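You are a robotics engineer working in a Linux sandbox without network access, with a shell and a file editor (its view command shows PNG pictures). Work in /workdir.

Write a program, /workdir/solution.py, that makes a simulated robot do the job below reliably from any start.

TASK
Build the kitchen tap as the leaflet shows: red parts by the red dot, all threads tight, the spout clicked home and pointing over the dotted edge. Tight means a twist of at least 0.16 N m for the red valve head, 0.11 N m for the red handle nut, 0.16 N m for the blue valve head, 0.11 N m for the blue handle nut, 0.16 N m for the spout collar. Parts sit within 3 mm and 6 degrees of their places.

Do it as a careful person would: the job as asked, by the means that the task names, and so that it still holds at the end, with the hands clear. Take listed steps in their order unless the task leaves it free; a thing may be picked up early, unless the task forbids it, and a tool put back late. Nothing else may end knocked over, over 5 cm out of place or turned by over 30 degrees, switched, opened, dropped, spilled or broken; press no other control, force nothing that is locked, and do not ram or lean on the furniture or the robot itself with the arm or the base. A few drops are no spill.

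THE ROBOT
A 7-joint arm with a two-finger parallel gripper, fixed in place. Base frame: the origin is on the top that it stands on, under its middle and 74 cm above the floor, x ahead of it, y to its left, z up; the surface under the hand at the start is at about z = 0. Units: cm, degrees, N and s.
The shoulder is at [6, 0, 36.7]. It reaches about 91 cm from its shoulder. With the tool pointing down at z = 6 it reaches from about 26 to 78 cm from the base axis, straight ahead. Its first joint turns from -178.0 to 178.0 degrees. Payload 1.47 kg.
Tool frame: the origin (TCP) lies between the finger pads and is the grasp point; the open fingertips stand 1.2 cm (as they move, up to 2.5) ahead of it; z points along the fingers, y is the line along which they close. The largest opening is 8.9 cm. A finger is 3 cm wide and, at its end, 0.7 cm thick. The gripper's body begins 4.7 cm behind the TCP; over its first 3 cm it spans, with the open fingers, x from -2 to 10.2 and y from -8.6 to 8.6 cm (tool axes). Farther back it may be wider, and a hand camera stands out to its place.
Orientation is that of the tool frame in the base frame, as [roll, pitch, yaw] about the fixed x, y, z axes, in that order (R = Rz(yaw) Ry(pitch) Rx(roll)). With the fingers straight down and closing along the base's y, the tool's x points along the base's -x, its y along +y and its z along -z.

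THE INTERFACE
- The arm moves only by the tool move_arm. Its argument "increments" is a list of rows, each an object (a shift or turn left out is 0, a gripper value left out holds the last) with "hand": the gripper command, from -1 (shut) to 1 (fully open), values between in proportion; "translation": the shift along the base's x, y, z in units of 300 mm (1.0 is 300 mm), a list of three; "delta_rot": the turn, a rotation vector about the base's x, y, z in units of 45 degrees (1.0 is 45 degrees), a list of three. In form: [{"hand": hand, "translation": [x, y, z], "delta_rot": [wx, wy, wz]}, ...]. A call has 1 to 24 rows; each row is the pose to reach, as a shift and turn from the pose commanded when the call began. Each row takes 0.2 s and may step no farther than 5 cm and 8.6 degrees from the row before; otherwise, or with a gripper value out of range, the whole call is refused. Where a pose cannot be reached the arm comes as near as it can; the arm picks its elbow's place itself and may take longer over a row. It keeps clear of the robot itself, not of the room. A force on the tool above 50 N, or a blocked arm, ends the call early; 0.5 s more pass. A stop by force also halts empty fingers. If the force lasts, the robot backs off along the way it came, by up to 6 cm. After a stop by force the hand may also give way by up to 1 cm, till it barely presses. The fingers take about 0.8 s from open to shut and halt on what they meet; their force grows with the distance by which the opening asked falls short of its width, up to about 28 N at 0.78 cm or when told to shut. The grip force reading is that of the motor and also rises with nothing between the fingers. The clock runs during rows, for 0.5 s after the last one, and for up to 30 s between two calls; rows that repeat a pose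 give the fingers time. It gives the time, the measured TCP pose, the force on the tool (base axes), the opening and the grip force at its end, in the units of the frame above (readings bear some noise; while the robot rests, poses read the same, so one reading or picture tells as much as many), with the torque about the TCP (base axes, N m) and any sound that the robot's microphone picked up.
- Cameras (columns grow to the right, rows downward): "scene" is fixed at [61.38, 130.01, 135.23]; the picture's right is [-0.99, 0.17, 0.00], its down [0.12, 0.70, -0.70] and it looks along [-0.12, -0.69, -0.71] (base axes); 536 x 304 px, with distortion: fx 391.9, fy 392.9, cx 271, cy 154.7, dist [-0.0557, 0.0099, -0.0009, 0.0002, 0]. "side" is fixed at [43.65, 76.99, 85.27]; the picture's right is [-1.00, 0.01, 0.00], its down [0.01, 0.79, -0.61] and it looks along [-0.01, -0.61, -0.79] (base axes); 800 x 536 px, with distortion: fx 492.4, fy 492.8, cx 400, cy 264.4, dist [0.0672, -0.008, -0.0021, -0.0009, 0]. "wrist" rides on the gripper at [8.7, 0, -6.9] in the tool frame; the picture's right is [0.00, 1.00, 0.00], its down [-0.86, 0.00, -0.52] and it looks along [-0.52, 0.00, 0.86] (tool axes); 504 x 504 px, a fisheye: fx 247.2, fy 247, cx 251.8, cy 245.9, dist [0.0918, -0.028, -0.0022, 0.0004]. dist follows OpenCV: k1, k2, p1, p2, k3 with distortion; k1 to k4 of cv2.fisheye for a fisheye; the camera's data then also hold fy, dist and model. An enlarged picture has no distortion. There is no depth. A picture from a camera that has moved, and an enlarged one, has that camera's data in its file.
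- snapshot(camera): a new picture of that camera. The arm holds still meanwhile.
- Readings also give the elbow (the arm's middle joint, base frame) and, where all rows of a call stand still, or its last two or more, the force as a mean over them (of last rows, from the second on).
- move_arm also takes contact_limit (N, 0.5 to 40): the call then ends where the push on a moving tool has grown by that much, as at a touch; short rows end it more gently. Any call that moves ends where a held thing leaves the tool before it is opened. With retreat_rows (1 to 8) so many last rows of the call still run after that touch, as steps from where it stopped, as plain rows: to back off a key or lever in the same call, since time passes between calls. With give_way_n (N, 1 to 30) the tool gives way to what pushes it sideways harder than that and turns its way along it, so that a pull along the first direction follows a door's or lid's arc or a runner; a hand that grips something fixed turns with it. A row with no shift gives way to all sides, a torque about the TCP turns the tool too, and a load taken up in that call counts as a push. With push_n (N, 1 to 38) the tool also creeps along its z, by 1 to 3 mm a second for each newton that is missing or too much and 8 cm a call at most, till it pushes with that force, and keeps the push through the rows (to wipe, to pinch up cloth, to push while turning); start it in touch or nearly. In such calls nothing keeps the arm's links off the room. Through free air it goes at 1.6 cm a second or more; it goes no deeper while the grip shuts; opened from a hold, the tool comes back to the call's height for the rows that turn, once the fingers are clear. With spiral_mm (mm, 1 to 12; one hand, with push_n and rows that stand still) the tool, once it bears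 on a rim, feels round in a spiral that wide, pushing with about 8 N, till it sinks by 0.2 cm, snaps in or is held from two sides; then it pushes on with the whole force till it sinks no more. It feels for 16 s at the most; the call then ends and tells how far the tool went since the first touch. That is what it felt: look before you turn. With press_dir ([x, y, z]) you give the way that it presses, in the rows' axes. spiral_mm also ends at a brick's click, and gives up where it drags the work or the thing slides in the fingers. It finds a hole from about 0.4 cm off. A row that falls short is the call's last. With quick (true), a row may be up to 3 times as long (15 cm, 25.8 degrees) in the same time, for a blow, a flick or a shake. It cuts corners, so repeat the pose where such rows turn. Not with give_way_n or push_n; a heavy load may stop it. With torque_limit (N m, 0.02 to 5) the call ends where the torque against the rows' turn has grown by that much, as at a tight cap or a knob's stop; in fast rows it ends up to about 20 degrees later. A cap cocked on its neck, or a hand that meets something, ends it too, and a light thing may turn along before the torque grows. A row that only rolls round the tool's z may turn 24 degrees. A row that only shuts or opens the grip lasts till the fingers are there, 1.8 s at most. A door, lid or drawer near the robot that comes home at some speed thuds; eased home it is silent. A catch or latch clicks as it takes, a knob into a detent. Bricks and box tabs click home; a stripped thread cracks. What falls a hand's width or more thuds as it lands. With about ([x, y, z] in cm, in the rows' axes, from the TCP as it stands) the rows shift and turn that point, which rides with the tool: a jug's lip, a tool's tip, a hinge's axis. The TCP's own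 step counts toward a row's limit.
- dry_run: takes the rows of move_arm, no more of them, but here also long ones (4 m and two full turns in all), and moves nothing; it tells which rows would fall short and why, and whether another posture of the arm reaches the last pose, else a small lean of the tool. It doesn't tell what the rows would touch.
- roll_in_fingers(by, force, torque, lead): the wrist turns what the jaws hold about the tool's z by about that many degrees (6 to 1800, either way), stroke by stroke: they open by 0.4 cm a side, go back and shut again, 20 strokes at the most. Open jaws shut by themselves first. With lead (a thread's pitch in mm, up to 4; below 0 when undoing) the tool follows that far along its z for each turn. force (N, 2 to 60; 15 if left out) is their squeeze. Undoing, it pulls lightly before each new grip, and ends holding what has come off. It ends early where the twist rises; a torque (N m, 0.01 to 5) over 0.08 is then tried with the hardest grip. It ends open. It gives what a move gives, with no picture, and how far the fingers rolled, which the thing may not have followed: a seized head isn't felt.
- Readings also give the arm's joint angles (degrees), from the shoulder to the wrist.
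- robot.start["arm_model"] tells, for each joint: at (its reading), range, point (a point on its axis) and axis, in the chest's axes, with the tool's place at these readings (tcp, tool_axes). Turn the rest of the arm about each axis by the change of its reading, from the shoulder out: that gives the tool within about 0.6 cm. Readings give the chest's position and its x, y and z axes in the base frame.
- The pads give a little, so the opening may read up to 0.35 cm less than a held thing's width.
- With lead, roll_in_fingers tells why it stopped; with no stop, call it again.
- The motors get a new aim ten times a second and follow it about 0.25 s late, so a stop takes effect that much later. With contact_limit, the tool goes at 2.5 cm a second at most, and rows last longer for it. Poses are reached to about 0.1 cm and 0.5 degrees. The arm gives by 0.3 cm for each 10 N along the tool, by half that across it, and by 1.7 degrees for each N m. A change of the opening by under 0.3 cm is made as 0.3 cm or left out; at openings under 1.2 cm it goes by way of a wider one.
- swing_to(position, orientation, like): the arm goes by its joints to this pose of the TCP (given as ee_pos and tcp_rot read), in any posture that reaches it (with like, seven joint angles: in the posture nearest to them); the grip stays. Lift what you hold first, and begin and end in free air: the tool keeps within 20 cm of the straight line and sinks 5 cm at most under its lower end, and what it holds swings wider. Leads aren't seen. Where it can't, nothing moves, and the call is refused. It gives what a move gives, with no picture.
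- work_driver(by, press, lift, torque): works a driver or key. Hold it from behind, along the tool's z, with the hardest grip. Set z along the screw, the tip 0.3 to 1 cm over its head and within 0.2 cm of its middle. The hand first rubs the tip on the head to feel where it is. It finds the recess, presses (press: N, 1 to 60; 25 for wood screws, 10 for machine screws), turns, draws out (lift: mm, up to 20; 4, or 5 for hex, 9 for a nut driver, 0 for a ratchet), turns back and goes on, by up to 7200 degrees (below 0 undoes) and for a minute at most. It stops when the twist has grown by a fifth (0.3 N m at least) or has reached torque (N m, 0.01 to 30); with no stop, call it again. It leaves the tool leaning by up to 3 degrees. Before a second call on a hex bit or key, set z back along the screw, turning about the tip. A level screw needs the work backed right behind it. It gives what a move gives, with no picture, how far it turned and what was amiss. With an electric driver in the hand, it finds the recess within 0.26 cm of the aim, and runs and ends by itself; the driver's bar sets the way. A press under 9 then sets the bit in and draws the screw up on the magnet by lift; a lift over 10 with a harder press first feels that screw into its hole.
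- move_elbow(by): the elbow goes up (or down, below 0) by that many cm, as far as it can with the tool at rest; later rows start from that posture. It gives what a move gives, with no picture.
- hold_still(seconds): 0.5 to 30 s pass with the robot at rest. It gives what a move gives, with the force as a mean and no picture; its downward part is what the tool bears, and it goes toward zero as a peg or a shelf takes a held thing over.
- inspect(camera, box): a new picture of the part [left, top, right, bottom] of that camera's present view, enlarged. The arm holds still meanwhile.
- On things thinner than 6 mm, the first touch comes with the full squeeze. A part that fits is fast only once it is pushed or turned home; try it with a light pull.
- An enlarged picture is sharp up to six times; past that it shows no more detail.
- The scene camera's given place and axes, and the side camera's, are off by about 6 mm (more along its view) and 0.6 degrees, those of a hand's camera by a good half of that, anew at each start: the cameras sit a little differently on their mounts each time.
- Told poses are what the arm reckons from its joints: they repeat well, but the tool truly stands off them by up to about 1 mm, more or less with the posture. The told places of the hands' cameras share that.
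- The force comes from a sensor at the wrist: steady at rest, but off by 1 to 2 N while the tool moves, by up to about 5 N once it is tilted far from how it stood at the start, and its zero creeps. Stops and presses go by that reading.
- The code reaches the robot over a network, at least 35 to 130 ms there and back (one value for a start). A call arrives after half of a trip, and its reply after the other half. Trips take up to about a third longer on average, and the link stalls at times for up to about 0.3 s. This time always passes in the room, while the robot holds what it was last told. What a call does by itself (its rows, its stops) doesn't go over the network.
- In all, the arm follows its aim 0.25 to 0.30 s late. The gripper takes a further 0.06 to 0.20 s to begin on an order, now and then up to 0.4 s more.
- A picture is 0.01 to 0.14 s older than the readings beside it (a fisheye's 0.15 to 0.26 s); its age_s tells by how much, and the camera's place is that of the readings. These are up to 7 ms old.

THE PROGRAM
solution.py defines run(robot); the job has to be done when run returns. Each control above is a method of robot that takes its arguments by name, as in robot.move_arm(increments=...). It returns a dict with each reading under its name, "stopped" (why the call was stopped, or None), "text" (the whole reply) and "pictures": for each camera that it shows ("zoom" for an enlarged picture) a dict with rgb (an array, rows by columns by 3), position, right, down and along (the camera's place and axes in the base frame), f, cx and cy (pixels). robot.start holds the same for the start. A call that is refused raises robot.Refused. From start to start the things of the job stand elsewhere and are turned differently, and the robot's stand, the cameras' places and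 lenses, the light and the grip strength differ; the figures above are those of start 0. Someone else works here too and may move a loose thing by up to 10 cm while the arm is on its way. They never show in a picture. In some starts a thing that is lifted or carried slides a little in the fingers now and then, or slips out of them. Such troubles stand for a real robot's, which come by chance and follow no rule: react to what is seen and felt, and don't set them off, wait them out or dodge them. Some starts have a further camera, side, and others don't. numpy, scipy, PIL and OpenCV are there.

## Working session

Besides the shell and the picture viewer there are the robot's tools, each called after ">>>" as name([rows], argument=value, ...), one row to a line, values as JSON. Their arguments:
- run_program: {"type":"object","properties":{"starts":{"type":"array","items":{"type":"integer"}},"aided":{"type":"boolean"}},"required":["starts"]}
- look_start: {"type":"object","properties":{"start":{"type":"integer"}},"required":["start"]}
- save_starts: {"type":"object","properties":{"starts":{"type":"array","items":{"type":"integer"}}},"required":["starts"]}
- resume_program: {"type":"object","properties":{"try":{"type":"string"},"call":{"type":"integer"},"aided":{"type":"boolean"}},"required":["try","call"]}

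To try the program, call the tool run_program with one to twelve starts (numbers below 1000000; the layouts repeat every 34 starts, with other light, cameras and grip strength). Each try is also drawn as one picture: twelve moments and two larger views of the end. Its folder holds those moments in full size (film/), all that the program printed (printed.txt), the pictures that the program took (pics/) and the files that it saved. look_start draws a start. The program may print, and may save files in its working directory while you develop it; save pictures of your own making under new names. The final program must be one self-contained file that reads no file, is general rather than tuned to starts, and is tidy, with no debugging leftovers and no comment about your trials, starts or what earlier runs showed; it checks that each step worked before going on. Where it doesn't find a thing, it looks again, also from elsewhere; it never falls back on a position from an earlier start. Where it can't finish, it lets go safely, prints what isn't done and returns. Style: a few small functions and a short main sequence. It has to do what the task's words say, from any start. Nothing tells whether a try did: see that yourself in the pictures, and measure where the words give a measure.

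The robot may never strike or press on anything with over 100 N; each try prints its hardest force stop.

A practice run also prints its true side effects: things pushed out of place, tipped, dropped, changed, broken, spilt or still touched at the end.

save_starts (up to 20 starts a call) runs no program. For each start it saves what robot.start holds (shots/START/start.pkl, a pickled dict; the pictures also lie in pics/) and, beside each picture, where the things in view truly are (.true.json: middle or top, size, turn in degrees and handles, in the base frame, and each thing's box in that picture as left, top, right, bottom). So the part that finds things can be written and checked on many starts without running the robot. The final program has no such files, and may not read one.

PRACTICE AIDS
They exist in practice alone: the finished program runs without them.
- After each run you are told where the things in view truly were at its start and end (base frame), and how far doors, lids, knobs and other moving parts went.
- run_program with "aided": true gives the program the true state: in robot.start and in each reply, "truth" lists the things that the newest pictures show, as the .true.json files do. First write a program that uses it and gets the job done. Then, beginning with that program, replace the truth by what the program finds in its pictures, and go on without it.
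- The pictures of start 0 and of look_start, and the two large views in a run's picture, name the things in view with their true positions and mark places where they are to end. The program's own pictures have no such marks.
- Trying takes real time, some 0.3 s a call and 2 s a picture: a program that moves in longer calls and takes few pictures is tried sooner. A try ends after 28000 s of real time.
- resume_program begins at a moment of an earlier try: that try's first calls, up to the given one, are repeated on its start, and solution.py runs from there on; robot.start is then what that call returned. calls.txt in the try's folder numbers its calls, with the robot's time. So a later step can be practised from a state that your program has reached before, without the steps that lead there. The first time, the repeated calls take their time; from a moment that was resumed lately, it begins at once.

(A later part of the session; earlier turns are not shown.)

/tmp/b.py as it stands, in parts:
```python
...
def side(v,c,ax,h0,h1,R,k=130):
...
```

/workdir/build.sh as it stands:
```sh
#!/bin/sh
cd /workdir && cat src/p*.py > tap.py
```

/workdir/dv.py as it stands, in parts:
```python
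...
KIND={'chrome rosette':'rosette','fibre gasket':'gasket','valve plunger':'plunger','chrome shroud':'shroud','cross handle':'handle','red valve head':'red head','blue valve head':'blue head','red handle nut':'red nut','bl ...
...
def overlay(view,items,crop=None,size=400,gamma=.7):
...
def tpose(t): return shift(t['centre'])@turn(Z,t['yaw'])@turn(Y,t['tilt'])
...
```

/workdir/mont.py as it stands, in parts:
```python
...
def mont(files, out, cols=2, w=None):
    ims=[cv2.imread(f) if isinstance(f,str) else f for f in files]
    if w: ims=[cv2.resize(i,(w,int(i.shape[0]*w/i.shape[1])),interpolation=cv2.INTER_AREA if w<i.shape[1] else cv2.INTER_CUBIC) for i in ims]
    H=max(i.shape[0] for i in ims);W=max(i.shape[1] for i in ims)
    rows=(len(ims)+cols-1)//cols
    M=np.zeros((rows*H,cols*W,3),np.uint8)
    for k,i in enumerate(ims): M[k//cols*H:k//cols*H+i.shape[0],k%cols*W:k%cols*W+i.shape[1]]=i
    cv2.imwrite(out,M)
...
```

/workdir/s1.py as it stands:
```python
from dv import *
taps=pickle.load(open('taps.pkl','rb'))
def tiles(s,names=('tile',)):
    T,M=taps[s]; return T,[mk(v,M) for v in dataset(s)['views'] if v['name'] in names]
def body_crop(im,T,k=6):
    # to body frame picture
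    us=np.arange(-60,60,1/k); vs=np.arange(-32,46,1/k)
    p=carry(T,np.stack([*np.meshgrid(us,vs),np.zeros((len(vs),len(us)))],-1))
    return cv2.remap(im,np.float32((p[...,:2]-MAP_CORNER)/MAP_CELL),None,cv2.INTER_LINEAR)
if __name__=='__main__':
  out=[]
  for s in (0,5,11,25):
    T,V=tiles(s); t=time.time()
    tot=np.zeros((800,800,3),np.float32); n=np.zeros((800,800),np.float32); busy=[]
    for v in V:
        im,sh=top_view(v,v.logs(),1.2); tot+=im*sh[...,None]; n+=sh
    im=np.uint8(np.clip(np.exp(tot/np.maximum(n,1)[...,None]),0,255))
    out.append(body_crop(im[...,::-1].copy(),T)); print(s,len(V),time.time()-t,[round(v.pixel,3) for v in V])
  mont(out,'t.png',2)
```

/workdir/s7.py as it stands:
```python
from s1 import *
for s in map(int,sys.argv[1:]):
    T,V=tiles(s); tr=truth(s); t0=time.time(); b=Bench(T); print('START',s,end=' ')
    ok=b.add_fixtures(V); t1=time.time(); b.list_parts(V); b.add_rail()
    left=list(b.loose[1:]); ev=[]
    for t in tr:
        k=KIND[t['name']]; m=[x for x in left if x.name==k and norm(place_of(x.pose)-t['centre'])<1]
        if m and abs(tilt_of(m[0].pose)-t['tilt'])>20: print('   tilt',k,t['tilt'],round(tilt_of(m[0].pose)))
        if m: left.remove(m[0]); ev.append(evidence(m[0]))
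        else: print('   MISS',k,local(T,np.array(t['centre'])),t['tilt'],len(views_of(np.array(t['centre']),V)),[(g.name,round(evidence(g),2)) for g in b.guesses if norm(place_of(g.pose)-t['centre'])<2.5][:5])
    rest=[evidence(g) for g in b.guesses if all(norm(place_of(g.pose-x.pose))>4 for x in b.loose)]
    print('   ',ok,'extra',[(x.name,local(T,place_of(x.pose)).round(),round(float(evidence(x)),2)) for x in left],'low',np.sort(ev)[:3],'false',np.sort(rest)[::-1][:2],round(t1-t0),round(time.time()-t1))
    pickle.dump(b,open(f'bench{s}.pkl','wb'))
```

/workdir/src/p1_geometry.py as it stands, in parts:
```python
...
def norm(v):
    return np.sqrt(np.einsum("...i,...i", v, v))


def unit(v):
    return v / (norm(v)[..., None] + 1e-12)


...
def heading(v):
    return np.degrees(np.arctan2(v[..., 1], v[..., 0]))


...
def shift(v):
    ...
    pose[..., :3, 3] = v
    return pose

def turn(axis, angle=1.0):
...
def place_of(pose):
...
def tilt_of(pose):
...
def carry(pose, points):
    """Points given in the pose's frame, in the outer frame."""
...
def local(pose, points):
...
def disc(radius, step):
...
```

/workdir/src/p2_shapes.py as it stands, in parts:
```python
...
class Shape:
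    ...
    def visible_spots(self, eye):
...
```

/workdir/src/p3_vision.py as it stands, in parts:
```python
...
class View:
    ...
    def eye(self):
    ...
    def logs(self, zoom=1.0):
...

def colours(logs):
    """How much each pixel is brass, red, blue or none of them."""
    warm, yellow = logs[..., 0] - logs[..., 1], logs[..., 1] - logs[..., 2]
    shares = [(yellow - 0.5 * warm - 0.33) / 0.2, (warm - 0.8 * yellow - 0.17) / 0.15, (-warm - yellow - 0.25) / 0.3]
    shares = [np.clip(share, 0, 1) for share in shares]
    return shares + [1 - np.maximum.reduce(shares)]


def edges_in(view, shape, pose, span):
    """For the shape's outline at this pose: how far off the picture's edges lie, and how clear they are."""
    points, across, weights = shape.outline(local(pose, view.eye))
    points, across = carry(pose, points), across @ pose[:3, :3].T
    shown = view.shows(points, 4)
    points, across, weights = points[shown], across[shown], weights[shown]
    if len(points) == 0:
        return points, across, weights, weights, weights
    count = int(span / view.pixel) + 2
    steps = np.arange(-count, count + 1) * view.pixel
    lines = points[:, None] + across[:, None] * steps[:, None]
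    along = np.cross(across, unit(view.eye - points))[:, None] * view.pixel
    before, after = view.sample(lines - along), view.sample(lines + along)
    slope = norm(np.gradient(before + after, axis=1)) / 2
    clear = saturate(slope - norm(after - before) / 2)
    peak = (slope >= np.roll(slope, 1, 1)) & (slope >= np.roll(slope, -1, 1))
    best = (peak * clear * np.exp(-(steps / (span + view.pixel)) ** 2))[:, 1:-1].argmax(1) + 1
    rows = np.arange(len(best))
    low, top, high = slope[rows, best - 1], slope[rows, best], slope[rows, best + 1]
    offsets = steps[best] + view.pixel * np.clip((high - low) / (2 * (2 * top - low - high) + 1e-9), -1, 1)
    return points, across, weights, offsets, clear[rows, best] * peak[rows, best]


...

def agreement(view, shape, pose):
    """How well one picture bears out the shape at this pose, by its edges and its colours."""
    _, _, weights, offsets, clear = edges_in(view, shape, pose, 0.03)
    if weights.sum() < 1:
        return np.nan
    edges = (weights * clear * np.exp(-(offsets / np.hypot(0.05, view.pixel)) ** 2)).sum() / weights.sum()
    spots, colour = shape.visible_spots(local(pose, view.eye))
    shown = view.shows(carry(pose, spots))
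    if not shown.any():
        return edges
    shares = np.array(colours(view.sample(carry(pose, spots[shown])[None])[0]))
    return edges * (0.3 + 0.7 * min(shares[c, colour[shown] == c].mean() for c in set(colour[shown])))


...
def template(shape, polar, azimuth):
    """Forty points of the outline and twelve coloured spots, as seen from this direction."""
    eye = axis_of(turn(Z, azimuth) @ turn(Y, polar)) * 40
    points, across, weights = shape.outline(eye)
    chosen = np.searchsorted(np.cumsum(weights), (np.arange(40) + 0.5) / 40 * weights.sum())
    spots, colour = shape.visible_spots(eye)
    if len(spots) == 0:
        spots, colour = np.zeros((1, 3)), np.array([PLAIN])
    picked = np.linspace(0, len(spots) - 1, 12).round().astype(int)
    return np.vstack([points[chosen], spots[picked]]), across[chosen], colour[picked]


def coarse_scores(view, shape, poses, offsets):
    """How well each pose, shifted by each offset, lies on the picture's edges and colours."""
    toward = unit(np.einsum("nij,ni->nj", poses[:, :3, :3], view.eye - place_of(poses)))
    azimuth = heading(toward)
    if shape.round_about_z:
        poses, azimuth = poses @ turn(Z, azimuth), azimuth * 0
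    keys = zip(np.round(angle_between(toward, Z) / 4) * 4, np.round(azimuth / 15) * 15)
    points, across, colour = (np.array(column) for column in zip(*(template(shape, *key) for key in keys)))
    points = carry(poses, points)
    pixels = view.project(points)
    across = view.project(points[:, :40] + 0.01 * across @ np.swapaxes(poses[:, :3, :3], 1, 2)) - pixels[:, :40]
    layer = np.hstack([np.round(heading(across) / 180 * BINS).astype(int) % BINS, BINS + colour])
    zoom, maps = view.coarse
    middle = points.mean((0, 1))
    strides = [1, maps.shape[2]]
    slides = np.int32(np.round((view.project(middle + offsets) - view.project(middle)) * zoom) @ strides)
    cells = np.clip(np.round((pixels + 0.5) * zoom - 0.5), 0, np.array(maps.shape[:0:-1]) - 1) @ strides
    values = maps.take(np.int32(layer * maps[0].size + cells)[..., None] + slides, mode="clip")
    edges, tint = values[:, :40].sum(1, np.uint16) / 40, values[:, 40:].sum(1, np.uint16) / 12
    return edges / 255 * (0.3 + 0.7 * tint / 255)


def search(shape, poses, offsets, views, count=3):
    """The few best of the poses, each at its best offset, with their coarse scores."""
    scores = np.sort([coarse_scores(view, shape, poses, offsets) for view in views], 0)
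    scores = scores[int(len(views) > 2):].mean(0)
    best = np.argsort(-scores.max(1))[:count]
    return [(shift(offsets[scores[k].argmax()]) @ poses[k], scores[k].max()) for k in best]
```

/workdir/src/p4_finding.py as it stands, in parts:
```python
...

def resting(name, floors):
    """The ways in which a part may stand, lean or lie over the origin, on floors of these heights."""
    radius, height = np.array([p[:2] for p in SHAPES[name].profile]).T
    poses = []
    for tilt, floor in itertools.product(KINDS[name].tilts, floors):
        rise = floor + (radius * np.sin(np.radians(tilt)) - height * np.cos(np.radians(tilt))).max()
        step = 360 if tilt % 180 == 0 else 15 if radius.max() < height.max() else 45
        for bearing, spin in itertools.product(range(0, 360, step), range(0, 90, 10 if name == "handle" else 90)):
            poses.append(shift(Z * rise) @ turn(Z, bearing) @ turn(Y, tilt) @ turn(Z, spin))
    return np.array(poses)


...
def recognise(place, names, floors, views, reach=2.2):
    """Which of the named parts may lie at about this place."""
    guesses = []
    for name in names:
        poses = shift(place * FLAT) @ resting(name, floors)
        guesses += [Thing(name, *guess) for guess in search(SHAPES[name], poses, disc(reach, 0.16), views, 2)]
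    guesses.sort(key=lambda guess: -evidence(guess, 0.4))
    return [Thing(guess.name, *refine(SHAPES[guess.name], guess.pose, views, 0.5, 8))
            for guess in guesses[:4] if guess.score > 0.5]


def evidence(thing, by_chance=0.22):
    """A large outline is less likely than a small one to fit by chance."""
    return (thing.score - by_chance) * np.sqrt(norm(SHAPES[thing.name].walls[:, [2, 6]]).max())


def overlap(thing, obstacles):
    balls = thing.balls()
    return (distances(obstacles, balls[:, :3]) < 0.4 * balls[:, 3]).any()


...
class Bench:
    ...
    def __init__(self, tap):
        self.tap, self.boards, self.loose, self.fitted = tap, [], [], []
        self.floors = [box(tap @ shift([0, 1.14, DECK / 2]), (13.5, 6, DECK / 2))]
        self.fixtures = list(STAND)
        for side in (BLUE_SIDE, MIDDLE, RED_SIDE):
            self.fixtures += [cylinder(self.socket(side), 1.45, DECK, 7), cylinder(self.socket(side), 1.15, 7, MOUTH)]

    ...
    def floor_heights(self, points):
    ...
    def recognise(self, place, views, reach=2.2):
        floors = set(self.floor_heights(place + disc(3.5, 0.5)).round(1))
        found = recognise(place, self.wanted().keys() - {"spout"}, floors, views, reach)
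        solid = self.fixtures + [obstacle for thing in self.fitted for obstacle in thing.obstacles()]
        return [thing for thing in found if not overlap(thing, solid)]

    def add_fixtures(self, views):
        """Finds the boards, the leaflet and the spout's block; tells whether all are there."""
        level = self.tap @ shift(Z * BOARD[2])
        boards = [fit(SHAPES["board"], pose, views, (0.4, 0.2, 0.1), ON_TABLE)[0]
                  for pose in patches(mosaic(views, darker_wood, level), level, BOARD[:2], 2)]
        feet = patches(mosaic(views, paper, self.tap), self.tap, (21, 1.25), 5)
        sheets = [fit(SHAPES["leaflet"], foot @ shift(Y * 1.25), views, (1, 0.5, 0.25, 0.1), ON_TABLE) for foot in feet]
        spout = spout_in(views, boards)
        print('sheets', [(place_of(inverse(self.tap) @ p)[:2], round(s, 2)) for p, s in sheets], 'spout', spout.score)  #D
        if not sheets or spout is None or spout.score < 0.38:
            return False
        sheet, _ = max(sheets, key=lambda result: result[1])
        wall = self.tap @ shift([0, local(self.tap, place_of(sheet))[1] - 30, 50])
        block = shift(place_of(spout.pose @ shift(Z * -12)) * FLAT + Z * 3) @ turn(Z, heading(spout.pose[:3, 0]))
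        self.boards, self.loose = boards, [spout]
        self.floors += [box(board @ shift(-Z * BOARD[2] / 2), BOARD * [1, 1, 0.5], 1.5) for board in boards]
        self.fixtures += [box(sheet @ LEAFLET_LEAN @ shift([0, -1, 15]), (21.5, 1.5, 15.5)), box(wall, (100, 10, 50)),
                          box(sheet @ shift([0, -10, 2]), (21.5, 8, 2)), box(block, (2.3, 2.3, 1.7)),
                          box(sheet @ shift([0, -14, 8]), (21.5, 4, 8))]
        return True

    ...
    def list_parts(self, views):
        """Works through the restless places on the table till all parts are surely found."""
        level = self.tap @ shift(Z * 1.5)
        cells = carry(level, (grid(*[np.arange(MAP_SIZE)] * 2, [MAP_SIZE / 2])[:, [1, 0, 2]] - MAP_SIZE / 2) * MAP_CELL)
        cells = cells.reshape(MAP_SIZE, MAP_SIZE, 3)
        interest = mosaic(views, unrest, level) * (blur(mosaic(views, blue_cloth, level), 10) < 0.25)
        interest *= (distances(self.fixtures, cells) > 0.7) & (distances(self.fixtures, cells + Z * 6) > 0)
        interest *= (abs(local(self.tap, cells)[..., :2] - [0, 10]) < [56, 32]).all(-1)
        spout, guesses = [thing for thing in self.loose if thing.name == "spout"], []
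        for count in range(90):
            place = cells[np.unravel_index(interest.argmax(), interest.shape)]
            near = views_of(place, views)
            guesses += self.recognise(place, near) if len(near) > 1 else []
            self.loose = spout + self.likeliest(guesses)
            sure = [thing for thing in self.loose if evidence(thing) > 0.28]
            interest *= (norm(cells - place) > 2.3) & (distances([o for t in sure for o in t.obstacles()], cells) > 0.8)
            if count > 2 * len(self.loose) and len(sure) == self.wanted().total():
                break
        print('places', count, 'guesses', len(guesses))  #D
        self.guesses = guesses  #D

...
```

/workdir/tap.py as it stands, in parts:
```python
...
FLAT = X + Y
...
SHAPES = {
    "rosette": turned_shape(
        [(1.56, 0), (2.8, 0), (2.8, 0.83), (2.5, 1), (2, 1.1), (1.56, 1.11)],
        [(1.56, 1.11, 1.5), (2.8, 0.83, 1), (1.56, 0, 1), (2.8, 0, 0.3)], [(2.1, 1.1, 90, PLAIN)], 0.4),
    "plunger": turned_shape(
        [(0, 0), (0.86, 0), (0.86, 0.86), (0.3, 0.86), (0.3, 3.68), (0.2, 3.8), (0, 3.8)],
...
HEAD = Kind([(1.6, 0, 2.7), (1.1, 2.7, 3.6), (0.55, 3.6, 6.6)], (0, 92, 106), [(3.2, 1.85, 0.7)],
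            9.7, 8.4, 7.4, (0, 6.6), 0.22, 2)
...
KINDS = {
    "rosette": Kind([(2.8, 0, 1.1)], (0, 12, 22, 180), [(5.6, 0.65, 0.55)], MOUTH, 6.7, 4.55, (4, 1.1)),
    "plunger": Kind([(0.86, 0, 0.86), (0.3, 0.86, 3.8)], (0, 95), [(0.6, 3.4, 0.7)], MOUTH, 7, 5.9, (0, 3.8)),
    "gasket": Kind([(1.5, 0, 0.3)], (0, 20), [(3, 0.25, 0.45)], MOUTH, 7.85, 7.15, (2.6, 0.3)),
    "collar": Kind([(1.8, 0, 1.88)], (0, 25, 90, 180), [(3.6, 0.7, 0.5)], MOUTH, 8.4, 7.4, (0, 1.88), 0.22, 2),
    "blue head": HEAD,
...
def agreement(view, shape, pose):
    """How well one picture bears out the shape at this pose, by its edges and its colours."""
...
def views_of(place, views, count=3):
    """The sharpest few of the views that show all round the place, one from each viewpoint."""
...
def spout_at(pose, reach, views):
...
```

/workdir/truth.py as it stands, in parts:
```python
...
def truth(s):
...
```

```bash
cd /workdir && sleep 120; cat a.txt b.txt | sed 's/np.float64//g;s/array//g'; top -bn1 | head -12
```

```text
START 0 sheets [(([27.26, -7.43]), 0.56), (([-3.25,  8.53]), 0.1), (([-8.63, 56.94]), 0.1)] spout 0.5831089587621836
places 89 guesses 270
    True extra [('collar', ([-11.,  -7.,   1.]), 0.52)] low [0.15 0.21 0.29] false [0.46 0.45] 12 99
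START 1 sheets [(([ 27.66, -11.77]), 0.34), (([-29.46,  58.07]), 0.06), (([22.9 , 35.34]), 0.11), (([-63.77,  18.64]), 0.08)] spout 0.49788244584586994
places 89 guesses 249
   MISS blue head [20.4   7.38  4.5 ] 0 3 [('blue head', (-0.06)), ('blue head', (-0.03)), ('shroud', (-0.0)), ('shroud', (0.01)), ('collar', (-0.03))]
    True extra [('collar', ([-40.,  -5.,   3.]), 0.43)] low [0.14 0.17 0.17] false [0.37 0.37] 13 61
START 2 sheets [(([ 24.03, -10.57]), 0.31), (([-10.48,  59.11]), 0.17)] spout 0.4879494703530504
places 89 guesses 252
   MISS plunger [32.87  7.48  3.1 ] 0 3 [('plunger', (-0.0)), ('blue nut', (0.03)), ('red nut', (0.03)), ('collar', (-0.0))]
   MISS plunger [27.95 10.45  3.1 ] 0 3 [('plunger', (0.09)), ('collar', (-0.08)), ('plunger', (-0.05)), ('plunger', (0.05))]
   MISS shroud [-30.39   0.47   4.  ] 0 3 [('shroud', (0.22)), ('shroud', (0.1)), ('collar', (-0.0)), ('collar', (-0.08)), ('shroud', (0.28))]
   tilt blue nut 0 29
    True extra [('shroud', ([-30.,  -3.,   3.]), 0.5), ('collar', ([-39.,  -5.,   0.]), 0.47)] low [0.12 0.17 0.22] false [0.45 0.43] 8 54
START 4 sheets [(([ 25.8, -11.5]), 0.67), (([22.82, 34.77]), 0.08), (([-20.18,  58.32]), 0.12), (([14.56, 58.85]), 0.15), (([-69.06,  20.25]), 0.06)] spout 0.6121439850903434
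places 89 guesses 246
   MISS red nut [-46.3    8.61   0.8 ] 180 3 [('blue nut', (0.1)), ('red nut', (0.1)), ('collar', (0.01)), ('shroud', (0.07))]
    True extra [('collar', ([-38.,  -5.,   1.]), 0.45), ('red nut', ([37., 15.,  1.]), 0.18)] low [0.2  0.27 0.27] false [0.43 0.4 ] 7 78
START 5 sheets [(([27.76, -9.21]), 0.63), (([ 8.79, 55.32]), 0.12), (([-38.02,  56.84]), 0.08)] spout 0.46386519647954294
places 89 guesses 270
    True extra [('collar', ([-39.,  -5.,   2.]), 0.55)] low [0.16 0.22 0.23] false [0.42 0.4 ] 8 73
START 7 sheets [(([ -2.61, -32.15]), 0.61), (([ 28.74, -10.57]), 0.42), (([16.97, 34.47]), 0.21), (([-17.49,  59.14]), 0.08)] spout 0.6254515723789069
places 89 guesses 235
   MISS plunger [32.6  11.35  3.1 ] 0 2 [('blue nut', (-0.03)), ('red nut', (-0.03)), ('shroud', (-0.02)), ('collar', (-0.07))]
   tilt blue nut 0 33
    True extra [('collar', ([-31.,  -1.,   2.]), 0.61)] low [0.28 0.32 0.32] false [0.51 0.46] 10 90
START 10 sheets [(([27.14, -9.32]), 0.58), (([-49.68,  60.92]), 0.0)] spout 0.5855296825629752
places 89 guesses 220
   MISS shroud [-23.21  -4.2    4.  ] 0 3 [('shroud', (0.13)), ('shroud', (0.31)), ('shroud', (0.4)), ('shroud', (0.18)), ('shroud', (0.18))]
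   tilt blue nut 0 34
    True extra [('collar', ([-40.,  -5.,   1.]), 0.46), ('shroud', ([-48.,  -5.,   3.]), 0.42)] low [0.24 0.32 0.33] false [0.44 0.43] 13 82
START 11 sheets [(([ 30.71, -10.96]), 0.41), (([-3.73,  8.11]), 0.07), (([53.39, 58.69]), 0.0), (([-16.75, -32.28]), 0.85), (([-15.75, -32.28]), 0.88)] spout 0.5018904275696184
places 89 guesses 257
   MISS shroud [-15.99  -8.32   2.1 ] 92 3 [('shroud', (0.35)), ('collar', (0.26)), ('shroud', (0.37)), ('shroud', (0.36)), ('collar', (0.47))]
    True extra [('shroud', ([-17.,  -6.,   3.]), 0.51), ('collar', ([-43.,   7.,   3.]), 0.46)] low [0.17 0.31 0.32] false [0.46 0.46] 12 83
START 13 sheets [(([ 28.94, -10.01]), 0.48), (([-55.94,  55.28]), 0.11), (([ 5.11, 34.07]), 0.1)] spout 0.578793241890837
places 89 guesses 234
   MISS shroud [-47.54  11.08   2.8 ] 0 2 [('shroud', (0.35)), ('shroud', (0.23)), ('collar', (0.21)), ('collar', (-0.05)), ('collar', (0.13))]
    True extra [('collar', ([-38.,  -5.,   3.]), 0.43), ('shroud', ([-35.,  -3.,   3.]), 0.36)] low [0.19 0.22 0.23] false [0.36 0.35] 13 82
START 14 sheets [(([ 30.62, -10.  ]), 0.32), (([-5.31, 55.25]), 0.04), (([25.12, 34.91]), 0.11), (([-70.81,  33.69]), 0.09), (([-69.38,  33.68]), 0.11)] spout 0.5140492046609482
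places 89 guesses 267
    True extra [('collar', ([-28.,  -7.,   3.]), 0.47)] low [0.19 0.2  0.24] false [0.48 0.43] 15 73
START 16 sheets [(([ 27.56, -11.89]), 0.48), (([54.14, 60.19]), 0.0)] spout 0.5152372058955147
places 37 guesses 122
    True extra [('collar', ([-47.,  13.,   1.]), 0.53)] low [0.3  0.32 0.32] false [0.39 0.37] 8 28
START 18 sheets [(([28.98, -7.95]), 0.48), (([-54.39,  58.19]), 0.0)] spout 0.5626043551288962
places 89 guesses 240
   MISS plunger [28.55  5.38  3.1 ] 0 2 [('plunger', (0.08)), ('blue nut', (-0.16)), ('red nut', (-0.16))]
    True extra [('collar', ([-39.,  -5.,   1.]), 0.59)] low [0.23 0.25 0.28] false [0.58 0.5 ] 7 63
START 23 sheets [(([  3.31, -32.93]), 0.26), (([27.76, -8.23]), 0.53), (([-19.88,  53.36]), 0.13)] spout 0.22810769745133969
places 89 guesses 238
   MISS gasket [28.78 16.62  2.2 ] 0 3 [('blue nut', (0.01)), ('red nut', (0.13)), ('shroud', (0.13)), ('red nut', (0.11)), ('gasket', (0.17))]
   tilt gasket 0 25
   MISS shroud [-21.11  -4.82   4.  ] 0 3 [('shroud', (0.22)), ('shroud', (0.22)), ('shroud', (0.27)), ('shroud', (0.35)), ('collar', (0.26))]
   MISS shroud [-46.69  11.36   2.8 ] 0 2 [('shroud', (0.46)), ('shroud', (0.1)), ('rosette', (-0.03)), ('collar', (-0.05)), ('shroud', (0.1))]
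   MISS handle [-30.17   7.04   2.  ] 0 1 [('collar', (0.05)), ('collar', (-0.05)), ('shroud', (-0.09)), ('collar', (0.15)), ('collar', (-0.07))]
   MISS red head [12.66 21.55  1.3 ] 98 3 [('plunger', (-0.05)), ('plunger', (-0.05)), ('red head', (0.6)), ('red head', (0.62)), ('plunger', (0.08))]
   MISS blue head [20.13  8.08  4.5 ] 0 3 [('blue head', (-0.09)), ('shroud', (-0.04)), ('shroud', (-0.04)), ('collar', (-0.1)), ('blue head', (-0.01))]
   tilt blue nut 0 25
    False extra [('shroud', ([-33.,  -3.,   2.]), 0.47), ('shroud', ([ 16., -11.,   2.]), 0.47), ('collar', ([-41.,  -5.,   0.]), 0.41), ('gasket', ([29., 17.,  1.]), 0.17)] low [0.16 0.19 0.22] false [0.46 0.43] 12 53
START 25 sheets [(([ -2.23, -32.51]), 0.39), (([29.31, -9.06]), 0.37), (([-32.53,  57.51]), 0.05)] spout 0.560329060983148
places 89 guesses 223
   MISS shroud [-14.19 -10.79   2.8 ] 0 3 [('shroud', (0.32)), ('shroud', (0.16)), ('collar', (0.13)), ('rosette', (0.01)), ('shroud', (0.16))]
   MISS shroud [-47.63  10.25   2.8 ] 0 2 [('shroud', (0.17)), ('collar', (0.11)), ('collar', (0.06)), ('shroud', (0.22)), ('collar', (0.11))]
   MISS red nut [-24.4   -8.48   0.8 ] 180 3 [('blue nut', (0.12)), ('red nut', (0.12)), ('collar', (0.29))]
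    True extra [('collar', ([-39.,  -5.,   2.]), 0.46), ('shroud', ([-51.,  12.,   2.]), 0.35), ('shroud', ([-15., -11.,   2.]), 0.34), ('red nut', ([37., 16.,  1.]), 0.18)] low [0.14 0.18 0.2 ] false [0.37 0.36] 9 72
START 27 sheets [(([ 28.12, -12.67]), 0.6), (([-55.03,  58.24]), 0.05), (([ 5.22, 34.2 ]), 0.17), (([ 3.87, 64.01]), 0.07)] spout 0.5964479134508505
places 37 guesses 122
    True extra [('collar', ([-41.,  -5.,  -1.]), 0.57)] low [0.33 0.34 0.34] false [0.52 0.52] 14 42
START 31 sheets [(([ 25.61, -12.23]), 0.51), (([ -2.75, -32.49]), 0.93), (([-14.79,  59.4 ]), 0.05), (([-66.11,  36.1 ]), 0.19)] spout 0.6315902825617116
places 89 guesses 231
   MISS shroud [-44.94  -6.54   3.3 ] 19 3 [('shroud', (0.25)), ('shroud', (0.29)), ('shroud', (0.5)), ('shroud', (0.25)), ('collar', (0.42))]
   MISS shroud [-17.44  -1.62   4.  ] 0 3 [('shroud', (0.29)), ('shroud', (0.18)), ('shroud', (0.52)), ('shroud', (0.26)), ('collar', (0.0))]
   tilt blue nut 0 28
    True extra [('shroud', ([-35.,  -3.,   2.]), 0.61), ('shroud', ([-11.,  -2.,   2.]), 0.58), ('collar', ([-40.,  -5.,   1.]), 0.56)] low [0.19 0.22 0.27] false [0.53 0.52] 14 90
top - 12:35:58 up  2:39,  0 users,  load average: 1.20, 1.66, 1.18
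Tasks: 82 total, 1 running, 80 sleep, 0 d-sleep, 0 stopped, 1 zombie
%Cpu(s):  2.3 us,  4.5 sy,  0.0 ni, 90.9 id,  0.0 wa,  0.0 hi,  0.0 si,  2.3 st 
MiB Mem :   3984.7 total,   3366.9 free,    331.0 used,    508.0 buff/cache     
MiB Swap:      0.0 total,      0.0 free,      0.0 used.   3653.7 avail Mem 

  PID USER      PR  NI    VIRT    RES    SHR S  %CPU  %MEM     TIME+ COMMAND
 3635 agent     20   0    8484   5584   3332 R   4.9   0.1   0:00.01 top
    1 root      10 -10   65508  13228  10036 S   0.0   0.3   1:00.29 process_a+
    2 root      20   0       0      0      0 S   0.0   0.0   0:00.01 kthreadd
    3 root      20   0       0      0      0 S   0.0   0.0   0:00.00 pool_work+
    4 root       0 -20       0      0      0 I   0.0   0.0   0:00.00 kworker/R+
```

```bash
cd /workdir && cat > s8.py <<'E'
from s1 import *
out=[]
def show(s,name,uv,true=False):
    T,V=tiles(s); b=pickle.load(open(f'bench{s}.pkl','rb')); c=carry(T,np.array([uv]))[0]
    if true: t=min(truth(s),key=lambda t:norm(t['centre']-c)); P=tpose(t)
    else: P=max([g for g in b.guesses if g.name==name and norm((place_of(g.pose)-c)[:2])<1.5],key=evidence).pose
    vs=views_of(place_of(P)*FLAT+Z*1.5,V)
    for v in (vs+vs)[:3]:
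        im=overlay(v,[(name,P)],(place_of(P),5),200); cv2.putText(im,f'{s} {name} {agreement(v,SHAPES[name],P):.2f}',(2,12),0,.45,(0,255,255)); out.append(im)
show(1,'blue head',[20.4,7.4,4.5],1); show(2,'plunger',[32.9,7.5,3.1],1); show(7,'plunger',[32.6,11.4,3.1],1); show(4,'red nut',[-46.3,8.6,.8],1)
show(25,'shroud',[-14.2,-10.8,2.8],1); show(25,'shroud',[-47.6,10.2,2.8],1)
show(2,'shroud',[-30,-3,3]); show(11,'shroud',[-17,-6,3]);show(31,'shroud',[-35,-3,2]);show(31,'shroud',[-11,-2,2]);show(18,'collar',[-39,-5,1]);show(27,'collar',[-41,-5,-1])
mont(out,'t.png',9)
E
./py s8.py
```

```text
(no output)
```

View /workdir/t.png

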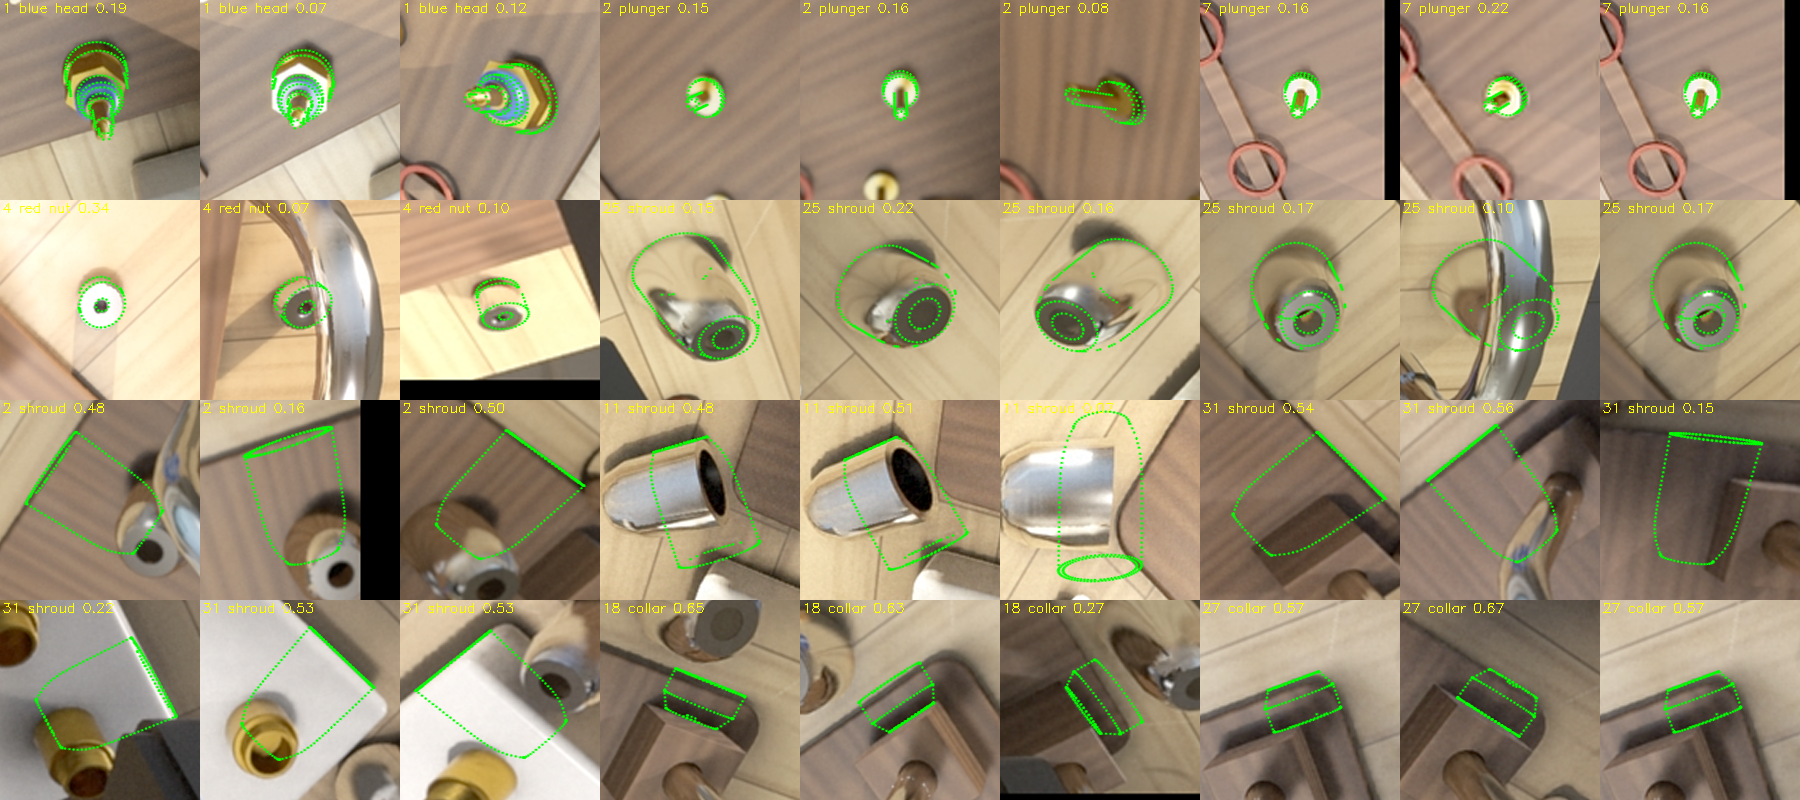

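```bash
cd /workdir && ./py - <<'E'
p='src/p3_vision.py'; s=open(p).read()
old=s[s.index('def colours'):s.index('def edges_in')]
s=s.replace(old,'''def colours(logs):
    """How much each pixel is brass (which may glare), red, blue or none of them."""
    warm, yellow = logs[..., 0] - logs[..., 1], logs[..., 1] - logs[..., 2]
    brass, red, blue, glare = (np.clip(share, 0, 1) for share in (
        (yellow - 0.5 * warm - 0.33) / 0.2, (warm - 0.8 * yellow - 0.17) / 0.15, (-warm - yellow - 0.25) / 0.3,
        (logs[..., 1] - 5.3) / 0.15))
    return [np.maximum(brass, 0.8 * glare), red, blue, 1 - np.maximum(np.maximum(brass / 2, red), blue)]


''')
old=s[s.index('def agreement'):s.index('    spots, colour = shape.visible_spots(local(pose, view.eye))')]
s=s.replace(old,'''def agreement(view, shape, pose):
    """How well one picture bears out the shape at this pose: its edges in all directions, and its colours."""
    _, across, weights, offsets, clear = edges_in(view, shape, pose, 0.03)
    if weights.sum() < 1:
        return np.nan
    matched = weights * clear * np.exp(-(offsets / np.hypot(0.05, view.pixel)) ** 2)
    across = unit(across @ view.pose[:3, :2])
    wanted = (across.T * weights) @ across + np.eye(2) * weights.sum() / 100
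    edges = np.linalg.eigvals(np.linalg.solve(wanted, (across.T * matched) @ across)).real.min()
''')
old=s[s.index('    chosen = np.searchsorted'):s.index('    spots, colour = shape.visible_spots(eye)')]
s=s.replace(old,'''    sideways = (across @ turn(Z, azimuth)[:3, 1]) ** 2
    chosen = np.hstack([np.searchsorted(np.cumsum(share), (np.arange(20) + 0.5) / 20 * share.sum())
                        for share in (weights * sideways, weights * (1 - sideways))])
''')
s=s.replace('"""Forty points of the outline and twelve','"""Twice twenty points of the outline, for two directions, and twelve')
old=s[s.index('    edges, tint ='):s.index('def search')]
s=s.replace(old,'''    upright, level, tint = (part.sum(1, np.uint16) / (255 * part.shape[1]) for part in np.split(values, [20, 40], 1))
    return np.minimum(upright, level) * (0.3 + 0.7 * tint)


''')
open(p,'w').write(s)
p='src/p4_finding.py'; s=open(p).read()
s=s.replace('''        return [thing for thing in found if not overlap(thing, solid)]''','''        return [thing for thing in found if not overlap(thing, solid)
                and min(abs(thing.pose[2, 3] - rise_of(thing.name, tilt_of(thing.pose)) - floor) for floor in floors) < 0.6]''')
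s=s.replace('''def resting(name, floors):''','''def rise_of(name, tilt):
    """How far a part's middle lies over its lowest point."""
    return max(r * np.sin(np.radians(tilt)) - z * np.cos(np.radians(tilt)) for r, z, *_ in SHAPES[name].profile)


def resting(name, floors):''')
s=s.replace('''    radius, height = np.array([p[:2] for p in SHAPES[name].profile]).T
''','').replace('''        rise = floor + (radius * np.sin(np.radians(tilt)) - height * np.cos(np.radians(tilt))).max()
        step = 360 if tilt % 180 == 0 else 15 if radius.max() < height.max() else 45''','''        rise = floor + rise_of(name, tilt)
        step = 360 if tilt % 180 == 0 else 15 if rise_of(name, 0) > rise_of(name, 90) else 45''')
s=s.replace('''        floors = set(self.floor_heights(place + disc(3.5, 0.5)).round(1))
''','''        floors = set(self.floor_heights(place + disc(3.5, 0.5)).round(1))
        floors |= {2.0} if floors & {1.2} and not self.rails else set()
''').replace("self.tap, self.boards, self.loose, self.fitted = tap, [], [], []","self.tap, self.boards, self.rails, self.loose, self.fitted = tap, [], [], [], []")
s=s.replace("if guess.score > 0.5]","if guess.score > 0.42]")
open(p,'w').write(s)
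E
./build.sh; cat > s9.py <<'E'
from s1 import *
# scores at true places and at places that hold no part
rng=np.random.default_rng(0); rows=[]
for s in map(int,sys.argv[1:]):
    T,V=tiles(s); b=pickle.load(open(f'bench{s}.pkl','rb')); b.rails=[]; b.floors=b.floors[:3]; tr=truth(s)
    if not b.boards: continue
    C=np.array([t['centre'] for t in tr]); old=sorted([g for g in b.guesses if norm((C-place_of(g.pose))[:,:2]).min()>4],key=lambda g:-evidence(g)); fp=[]
    for g in old:
        if all(norm(place_of(g.pose)-p)>3 for p in fp) and len(fp)<8: fp.append(place_of(g.pose))
    for c,t in [(np.array(t['centre']),t) for t in tr]+[(p,None) for p in fp]:
        p=c*FLAT+[.8,-.7,1.5] if t else c*FLAT+Z*1.5; vs=views_of(p,V)
        r=b.recognise(p,vs) if len(vs)>1 else []
        for g in r:
            ok=bool(t) and g.name==KIND[t['name']] and norm(place_of(g.pose)-c)<.8
            rows.append((s,KIND[t['name']] if t else None,tuple(local(T,c).round()),g.name,ok,g.score,evidence(g),tilt_of(g.pose),len(vs)))
        if t and not any(x[4] for x in rows[len(rows)-len(r):]): print('none',s,t['name'],local(T,c),t['tilt'],len(vs),[(g.name,round(g.score,2)) for g in r])
pickle.dump(rows,open(f'rows{sys.argv[1]}.pkl','wb'))
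E
cat > s10.py <<'E'
from dv import *
rows=pickle.load(open('rows0.pkl','rb'))+pickle.load(open('rows13.pkl','rb'))
for n in KINDS:
    t={}; f={}
    for r in rows:
        if r[3]==n: d=t if r[4] else f; k=(r[0],r[2]); d[k]=max(d.get(k,(0,)),(r[5],r[1],int(r[7])),key=lambda x:x[0])
    f={k:v for k,v in f.items() if v[1]!=n}
    if t or f: print(n,'true',np.percentile([v[0] for v in t.values()] or [0],[0,10,50,90]),'false',[(k[0],round(v[0],2),v[1],v[2]) for k,v in sorted(f.items(),key=lambda x:-x[1][0])[:(22 if n=='collar' else 4)]])
E
(./py s9.py 0 1 2 4 5 7 10 11 > a.txt 2>&1 &) ; ./py s9.py 13 14 16 18 25 27 31 > b.txt 2>&1; sleep 35; cat a.txt b.txt | sed 's/np.float64//g;s/array//g'; ./py s10.py
```

```text
rosette true [0.25 0.37 0.46 0.58] false [(5, 0.26, 'shroud', 170), (7, 0.24, 'shroud', 172), (13, 0.23, 'shroud', 172), (27, 0.23, None, 21)]
plunger true [0.25 0.31 0.44 0.6 ] false [(7, 0.34, 'red head', 91), (27, 0.31, 'blue head', 102), (10, 0.29, 'red head', 100), (25, 0.26, 'blue head', 14)]
gasket true [0.31 0.35 0.45 0.56] false [(16, 0.19, None, 2)]
collar true [0. 0. 0. 0.] false [(7, 0.62, None, 0), (18, 0.59, None, 0), (16, 0.54, None, 3), (27, 0.54, None, 1), (31, 0.49, None, 2), (10, 0.48, None, 22), (4, 0.41, None, 5), (11, 0.38, None, 29), (0, 0.37, None, 10), (14, 0.35, None, 12), (5, 0.33, None, 12), (5, 0.32, None, 16), (2, 0.31, None, 23), (25, 0.31, None, 7), (0, 0.3, None, 90), (5, 0.29, None, 92), (18, 0.26, 'shroud', 85), (0, 0.25, None, 82), (25, 0.25, 'rosette', 17), (4, 0.25, 'shroud', 88), (11, 0.24, 'plunger', 88), (1, 0.24, None, 86)]
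blue head true [0.17 0.26 0.35 0.46] false [(18, 0.27, 'red head', 99), (2, 0.12, 'red head', 98), (1, 0.1, 'red head', 106)]
red head true [0.25 0.28 0.36 0.42] false [(5, 0.21, 'blue head', 107), (7, 0.21, 'blue head', 0), (18, 0.17, 'blue head', 105), (4, 0.15, 'blue head', 1)]
shroud true [0.18 0.25 0.4  0.49] false [(31, 0.34, None, 90), (14, 0.31, None, 93), (18, 0.31, 'rosette', 12), (0, 0.3, None, 90)]
handle true [0.23 0.28 0.37 0.47] false [(25, 0.21, 'red nut', 1), (11, 0.17, 'gasket', 11), (0, 0.15, None, 9), (27, 0.15, None, 11)]
blue nut true [0.27 0.29 0.34 0.45] false [(11, 0.32, 'handle', 170), (4, 0.32, 'red nut', 167), (16, 0.31, 'handle', 165), (18, 0.3, 'gasket', 170)]
red nut true [0.29 0.31 0.46 0.65] false [(0, 0.38, 'gasket', 166), (27, 0.37, 'gasket', 166), (7, 0.37, 'gasket', 173), (25, 0.36, 'gasket', 167)]
```

```bash
cd /workdir && ./py - <<'E'
p='src/p4_finding.py'; s=open(p).read()
old=s[s.index('def evidence'):s.index('def overlap')]
s=s.replace(old,'''def evidence(thing, by_chance=0.1):
    """A large outline is less likely than a small one to fit by chance, and flat parts seldom lie on their side."""
    size = norm(SHAPES[thing.name].walls[:, [2, 6]]).max()
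    unusual = tilt_of(thing.pose) > 60 and KINDS[thing.name] is not HEAD
    return (thing.score * (0.8 if unusual else 1) - by_chance) * np.sqrt(size)


''')
s=s.replace("-evidence(guess, 0.4))","-evidence(guess, 0.3))")
s=s.replace("evidence(thing) > 0.28]","evidence(thing) > 0.24]").replace("count > 2 * len(self.loose)","count > 2.5 * len(self.loose)").replace("range(90)","range(80)")
s=s.replace("spout.score < 0.38","spout.score < 0.3")
open(p,'w').write(s)
E
./build.sh; sed -i "s/print('START',s,end=' ')/print('START',s,end=' ',flush=True)/" s7.py; (./py s7.py 0 1 2 4 5 7 10 11 > a.txt 2>&1 &) ; timeout 560 ./py s7.py 13 14 16 18 23 25 27 31 > b.txt 2>&1; sleep 15; cat a.txt b.txt | sed 's/np.float64//g;s/array//g' | grep -v ^places | sed -E 's/sheets \[(.*)\] spout/\1/; s/[][()]//g; s/  +/ /g' | cut -c1-200
```

```text
START 0 27.26, -7.43, 0.22, -3.25, 8.53, 0.04, -8.63, 56.94, 0.0 0.5340936939723246
 True extra 'collar', -29., -10., 1., 0.56 low 0.21 0.3 0.32 false 0.14 0.12 11 76
START 1 27.66, -11.77, 0.15, -29.46, 58.07, 0.0, 22.9 , 35.34, 0.05, -63.77, 18.64, 0.01 0.4180724996986938
 tilt rosette 0 176
 tilt blue nut 0 26
 True extra 'collar', -46., 16., 1., 0.29 low 0.24 0.24 0.24 false 0.15 0.11 12 126
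START 2 24.03, -10.57, 0.17, -10.48, 59.11, 0.0 0.3116089000686621
 tilt blue nut 0 29
 True extra 'collar', -44., 12., 1., 0.3 low 0.19 0.24 0.25 false 0.17 0.15 18 58
START 4 25.8, -11.5, 0.37, 22.82, 34.77, 0.04, -20.18, 58.32, 0.0, 14.56, 58.85, 0.02, -69.06, 20.25, 0.01 0.5204233795115735
 MISS red nut -46.3 8.61 0.8 180 3 'blue nut', 0.15, 'red nut', 0.15, 'handle', 0.03, 'collar', 0.08
 True extra 'collar', -37., 15., 2., 0.44, 'red nut', 22., 15., 1., 0.17 low 0.25 0.32 0.36 false 0.17 0.16 6 76
START 5 27.76, -9.21, 0.34, 8.79, 55.32, 0.04, -38.02, 56.84, 0.06 0.36392020708523254
 True extra 'collar', -34., 0., 2., 0.44 low 0.23 0.29 0.31 false 0.11 0.11 9 88
START 7 -2.61, -32.15, 0.17, 28.74, -10.57, 0.13, 16.97, 34.47, 0.06, -17.49, 59.14, 0.03 0.5046216461290993
 tilt blue nut 0 33
 True extra 'collar', -31., -1., 2., 0.74 low 0.37 0.4 0.43 false 0.19 0.17 9 55
START 10 START 13 28.94, -10.01, 0.15, -55.94, 55.28, 0.0, 5.11, 34.07, 0.03 0.3735232457061628
 True extra 'collar', 19., 16., 3., 0.11 low 0.26 0.29 0.33 false 0.22 0.17 12 74
START 14 30.62, -10. , 0.09, -5.31, 55.25, 0.0, 25.12, 34.91, 0.04, -70.81, 33.69, 0.03, -69.38, 33.68, 0.05 0.48180969218010883
 tilt blue nut 0 24
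 True extra 'collar', -29., -0., 2., 0.46 low 0.24 0.24 0.29 false 0.2 0.11 8 71
START 16 27.56, -11.89, 0.2, 54.14, 60.19, 0.0 0.37908586439346753
 True extra 'collar', -47., 13., 1., 0.61 low 0.34 0.37 0.37 false 0.11 0.07 12 73
START 18 28.98, -7.95, 0.17, -54.39, 58.19, 0.0 0.48466472960542184
 True extra 'collar', -46., 8., 1., 0.7 low 0.27 0.34 0.37 false 0.09 0.08 7 35
START 23 3.31, -32.93, 0.0, 27.76, -8.23, 0.2, -19.88, 53.36, 0.03 0.15164140419626843
 MISS rosette 45.36 0.7 1.2 13 3 'rosette', 0.78, 'rosette', 0.51, 'collar', 0.15, 'shroud', 0.06, 'shroud', 0.22
 tilt gasket 0 31
 tilt gasket 0 23
 MISS gasket 21.29 16.09 2.2 0 3 'rosette', 0.22, 'rosette', 0.08, 'red nut', 0.16, 'rosette', 0.19
 MISS plunger 34.14 4.25 3.1 0 3 
 tilt red nut 0 21
 tilt blue nut 0 29
 False extra 'collar', -7., 12., 1., 0.43 low 0.18 0.22 0.22 false 0.24 0.22 6 26
START 25 -2.23, -32.51, 0.0, 29.31, -9.06, 0.11, -32.53, 57.51, 0.02 0.494959544712688
 MISS shroud -47.63 10.25 2.8 0 2 'shroud', 0.23, 'shroud', 0.2, 'collar', 0.08, 'rosette', 0.07, 'shroud', 0.13
 True extra 'shroud', -30., -3., 4., 0.32, 'collar', -46., -3., 1., 0.31 low 0.19 0.23 0.26 false 0.24 0.23 8 85
START 27 28.12, -12.67, 0.17, -55.03, 58.24, 0.0, 5.22, 34.2 , 0.04, 3.87, 64.01, 0.03 0.1974419130399262
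 MISS gasket 37.1 15.34 2.2 0 2 'gasket', 0.27, 'gasket', 0.28, 'collar', 0.05
 MISS gasket 29.6 15.32 2.2 0 3 'rosette', 0.21, 'collar', 0.06, 'rosette', 0.15, 'collar', 0.06
 MISS rosette 13.31 25.45 0.6 0 3 'rosette', 0.74, 'rosette', 0.37, 'collar', 0.09, 'collar', 0.05, 'rosette', 0.23
 MISS gasket 22.11 15.3 2.2 0 3 'rosette', 0.21, 'rosette', 0.19, 'rosette', 0.21, 'rosette', 0.25
 MISS plunger 31.81 10.73 3.1 0 2 'collar', 0.04
 tilt red nut 0 26
 tilt blue nut 0 26
 False extra 'collar', -45., 9., 1., 0.61, 'gasket', 38., 16., 0., 0.28 low 0.25 0.31 0.34 false 0.34 0.33 13 46
START 31 25.61, -12.23, 0.36, -2.75, -32.49, 0.0, -14.79, 59.4 , 0.0, -66.11, 36.1 , 0.06 0.5892405933581092
 True extra 'collar', -30., -8., 1., 0.57 low 0.27 0.32 0.33 false 0.06 0.05 11 53
```

```bash
cd /workdir && tail -4 a.txt | cut -c1-200; pgrep -fa s7.py; cat > s8.py <<'E'
from s1 import *
out=[]
for s,yaw in((23,98),(27,90),(2,90)):
    T,V=tiles(s); P=T@shift([-38.3,-1.22,14.69])@turn(Z,yaw)
    vs=views_of(place_of(P)-Z*6.2,V,4); t=spout_at(P,.6,vs); print(s,t.score,place_of(inverse(T)@t.pose),heading((inverse(T)@t.pose)[:3,0]))
    for v in (vs+vs)[:4]:
        im=overlay(v,[('spout',t.pose)],None,330); cv2.putText(im,f'{s} {agreement(v,SHAPES["spout"],t.pose):.2f}',(2,12),0,.45,(0,255,255)); out.append(im)
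mont(out,'t.png',4)
E
./py s8.py
```

```text
places 46 guesses 120
   tilt blue nut 0 33
    True extra [('collar', array([-31.,  -1.,   2.]), 0.74)] low [0.37 0.4  0.43] false [0.19 0.17] 9 55
START 10 
23 0.40487476820491575 [-38.09  -1.37  14.77] 94.83537240181057
27 0.5103866446387093 [-38.31  -1.22  14.68] 90.24681488584986
2 0.23674569981584426 [-38.34  -1.35  14.72] 89.80595878620679
```

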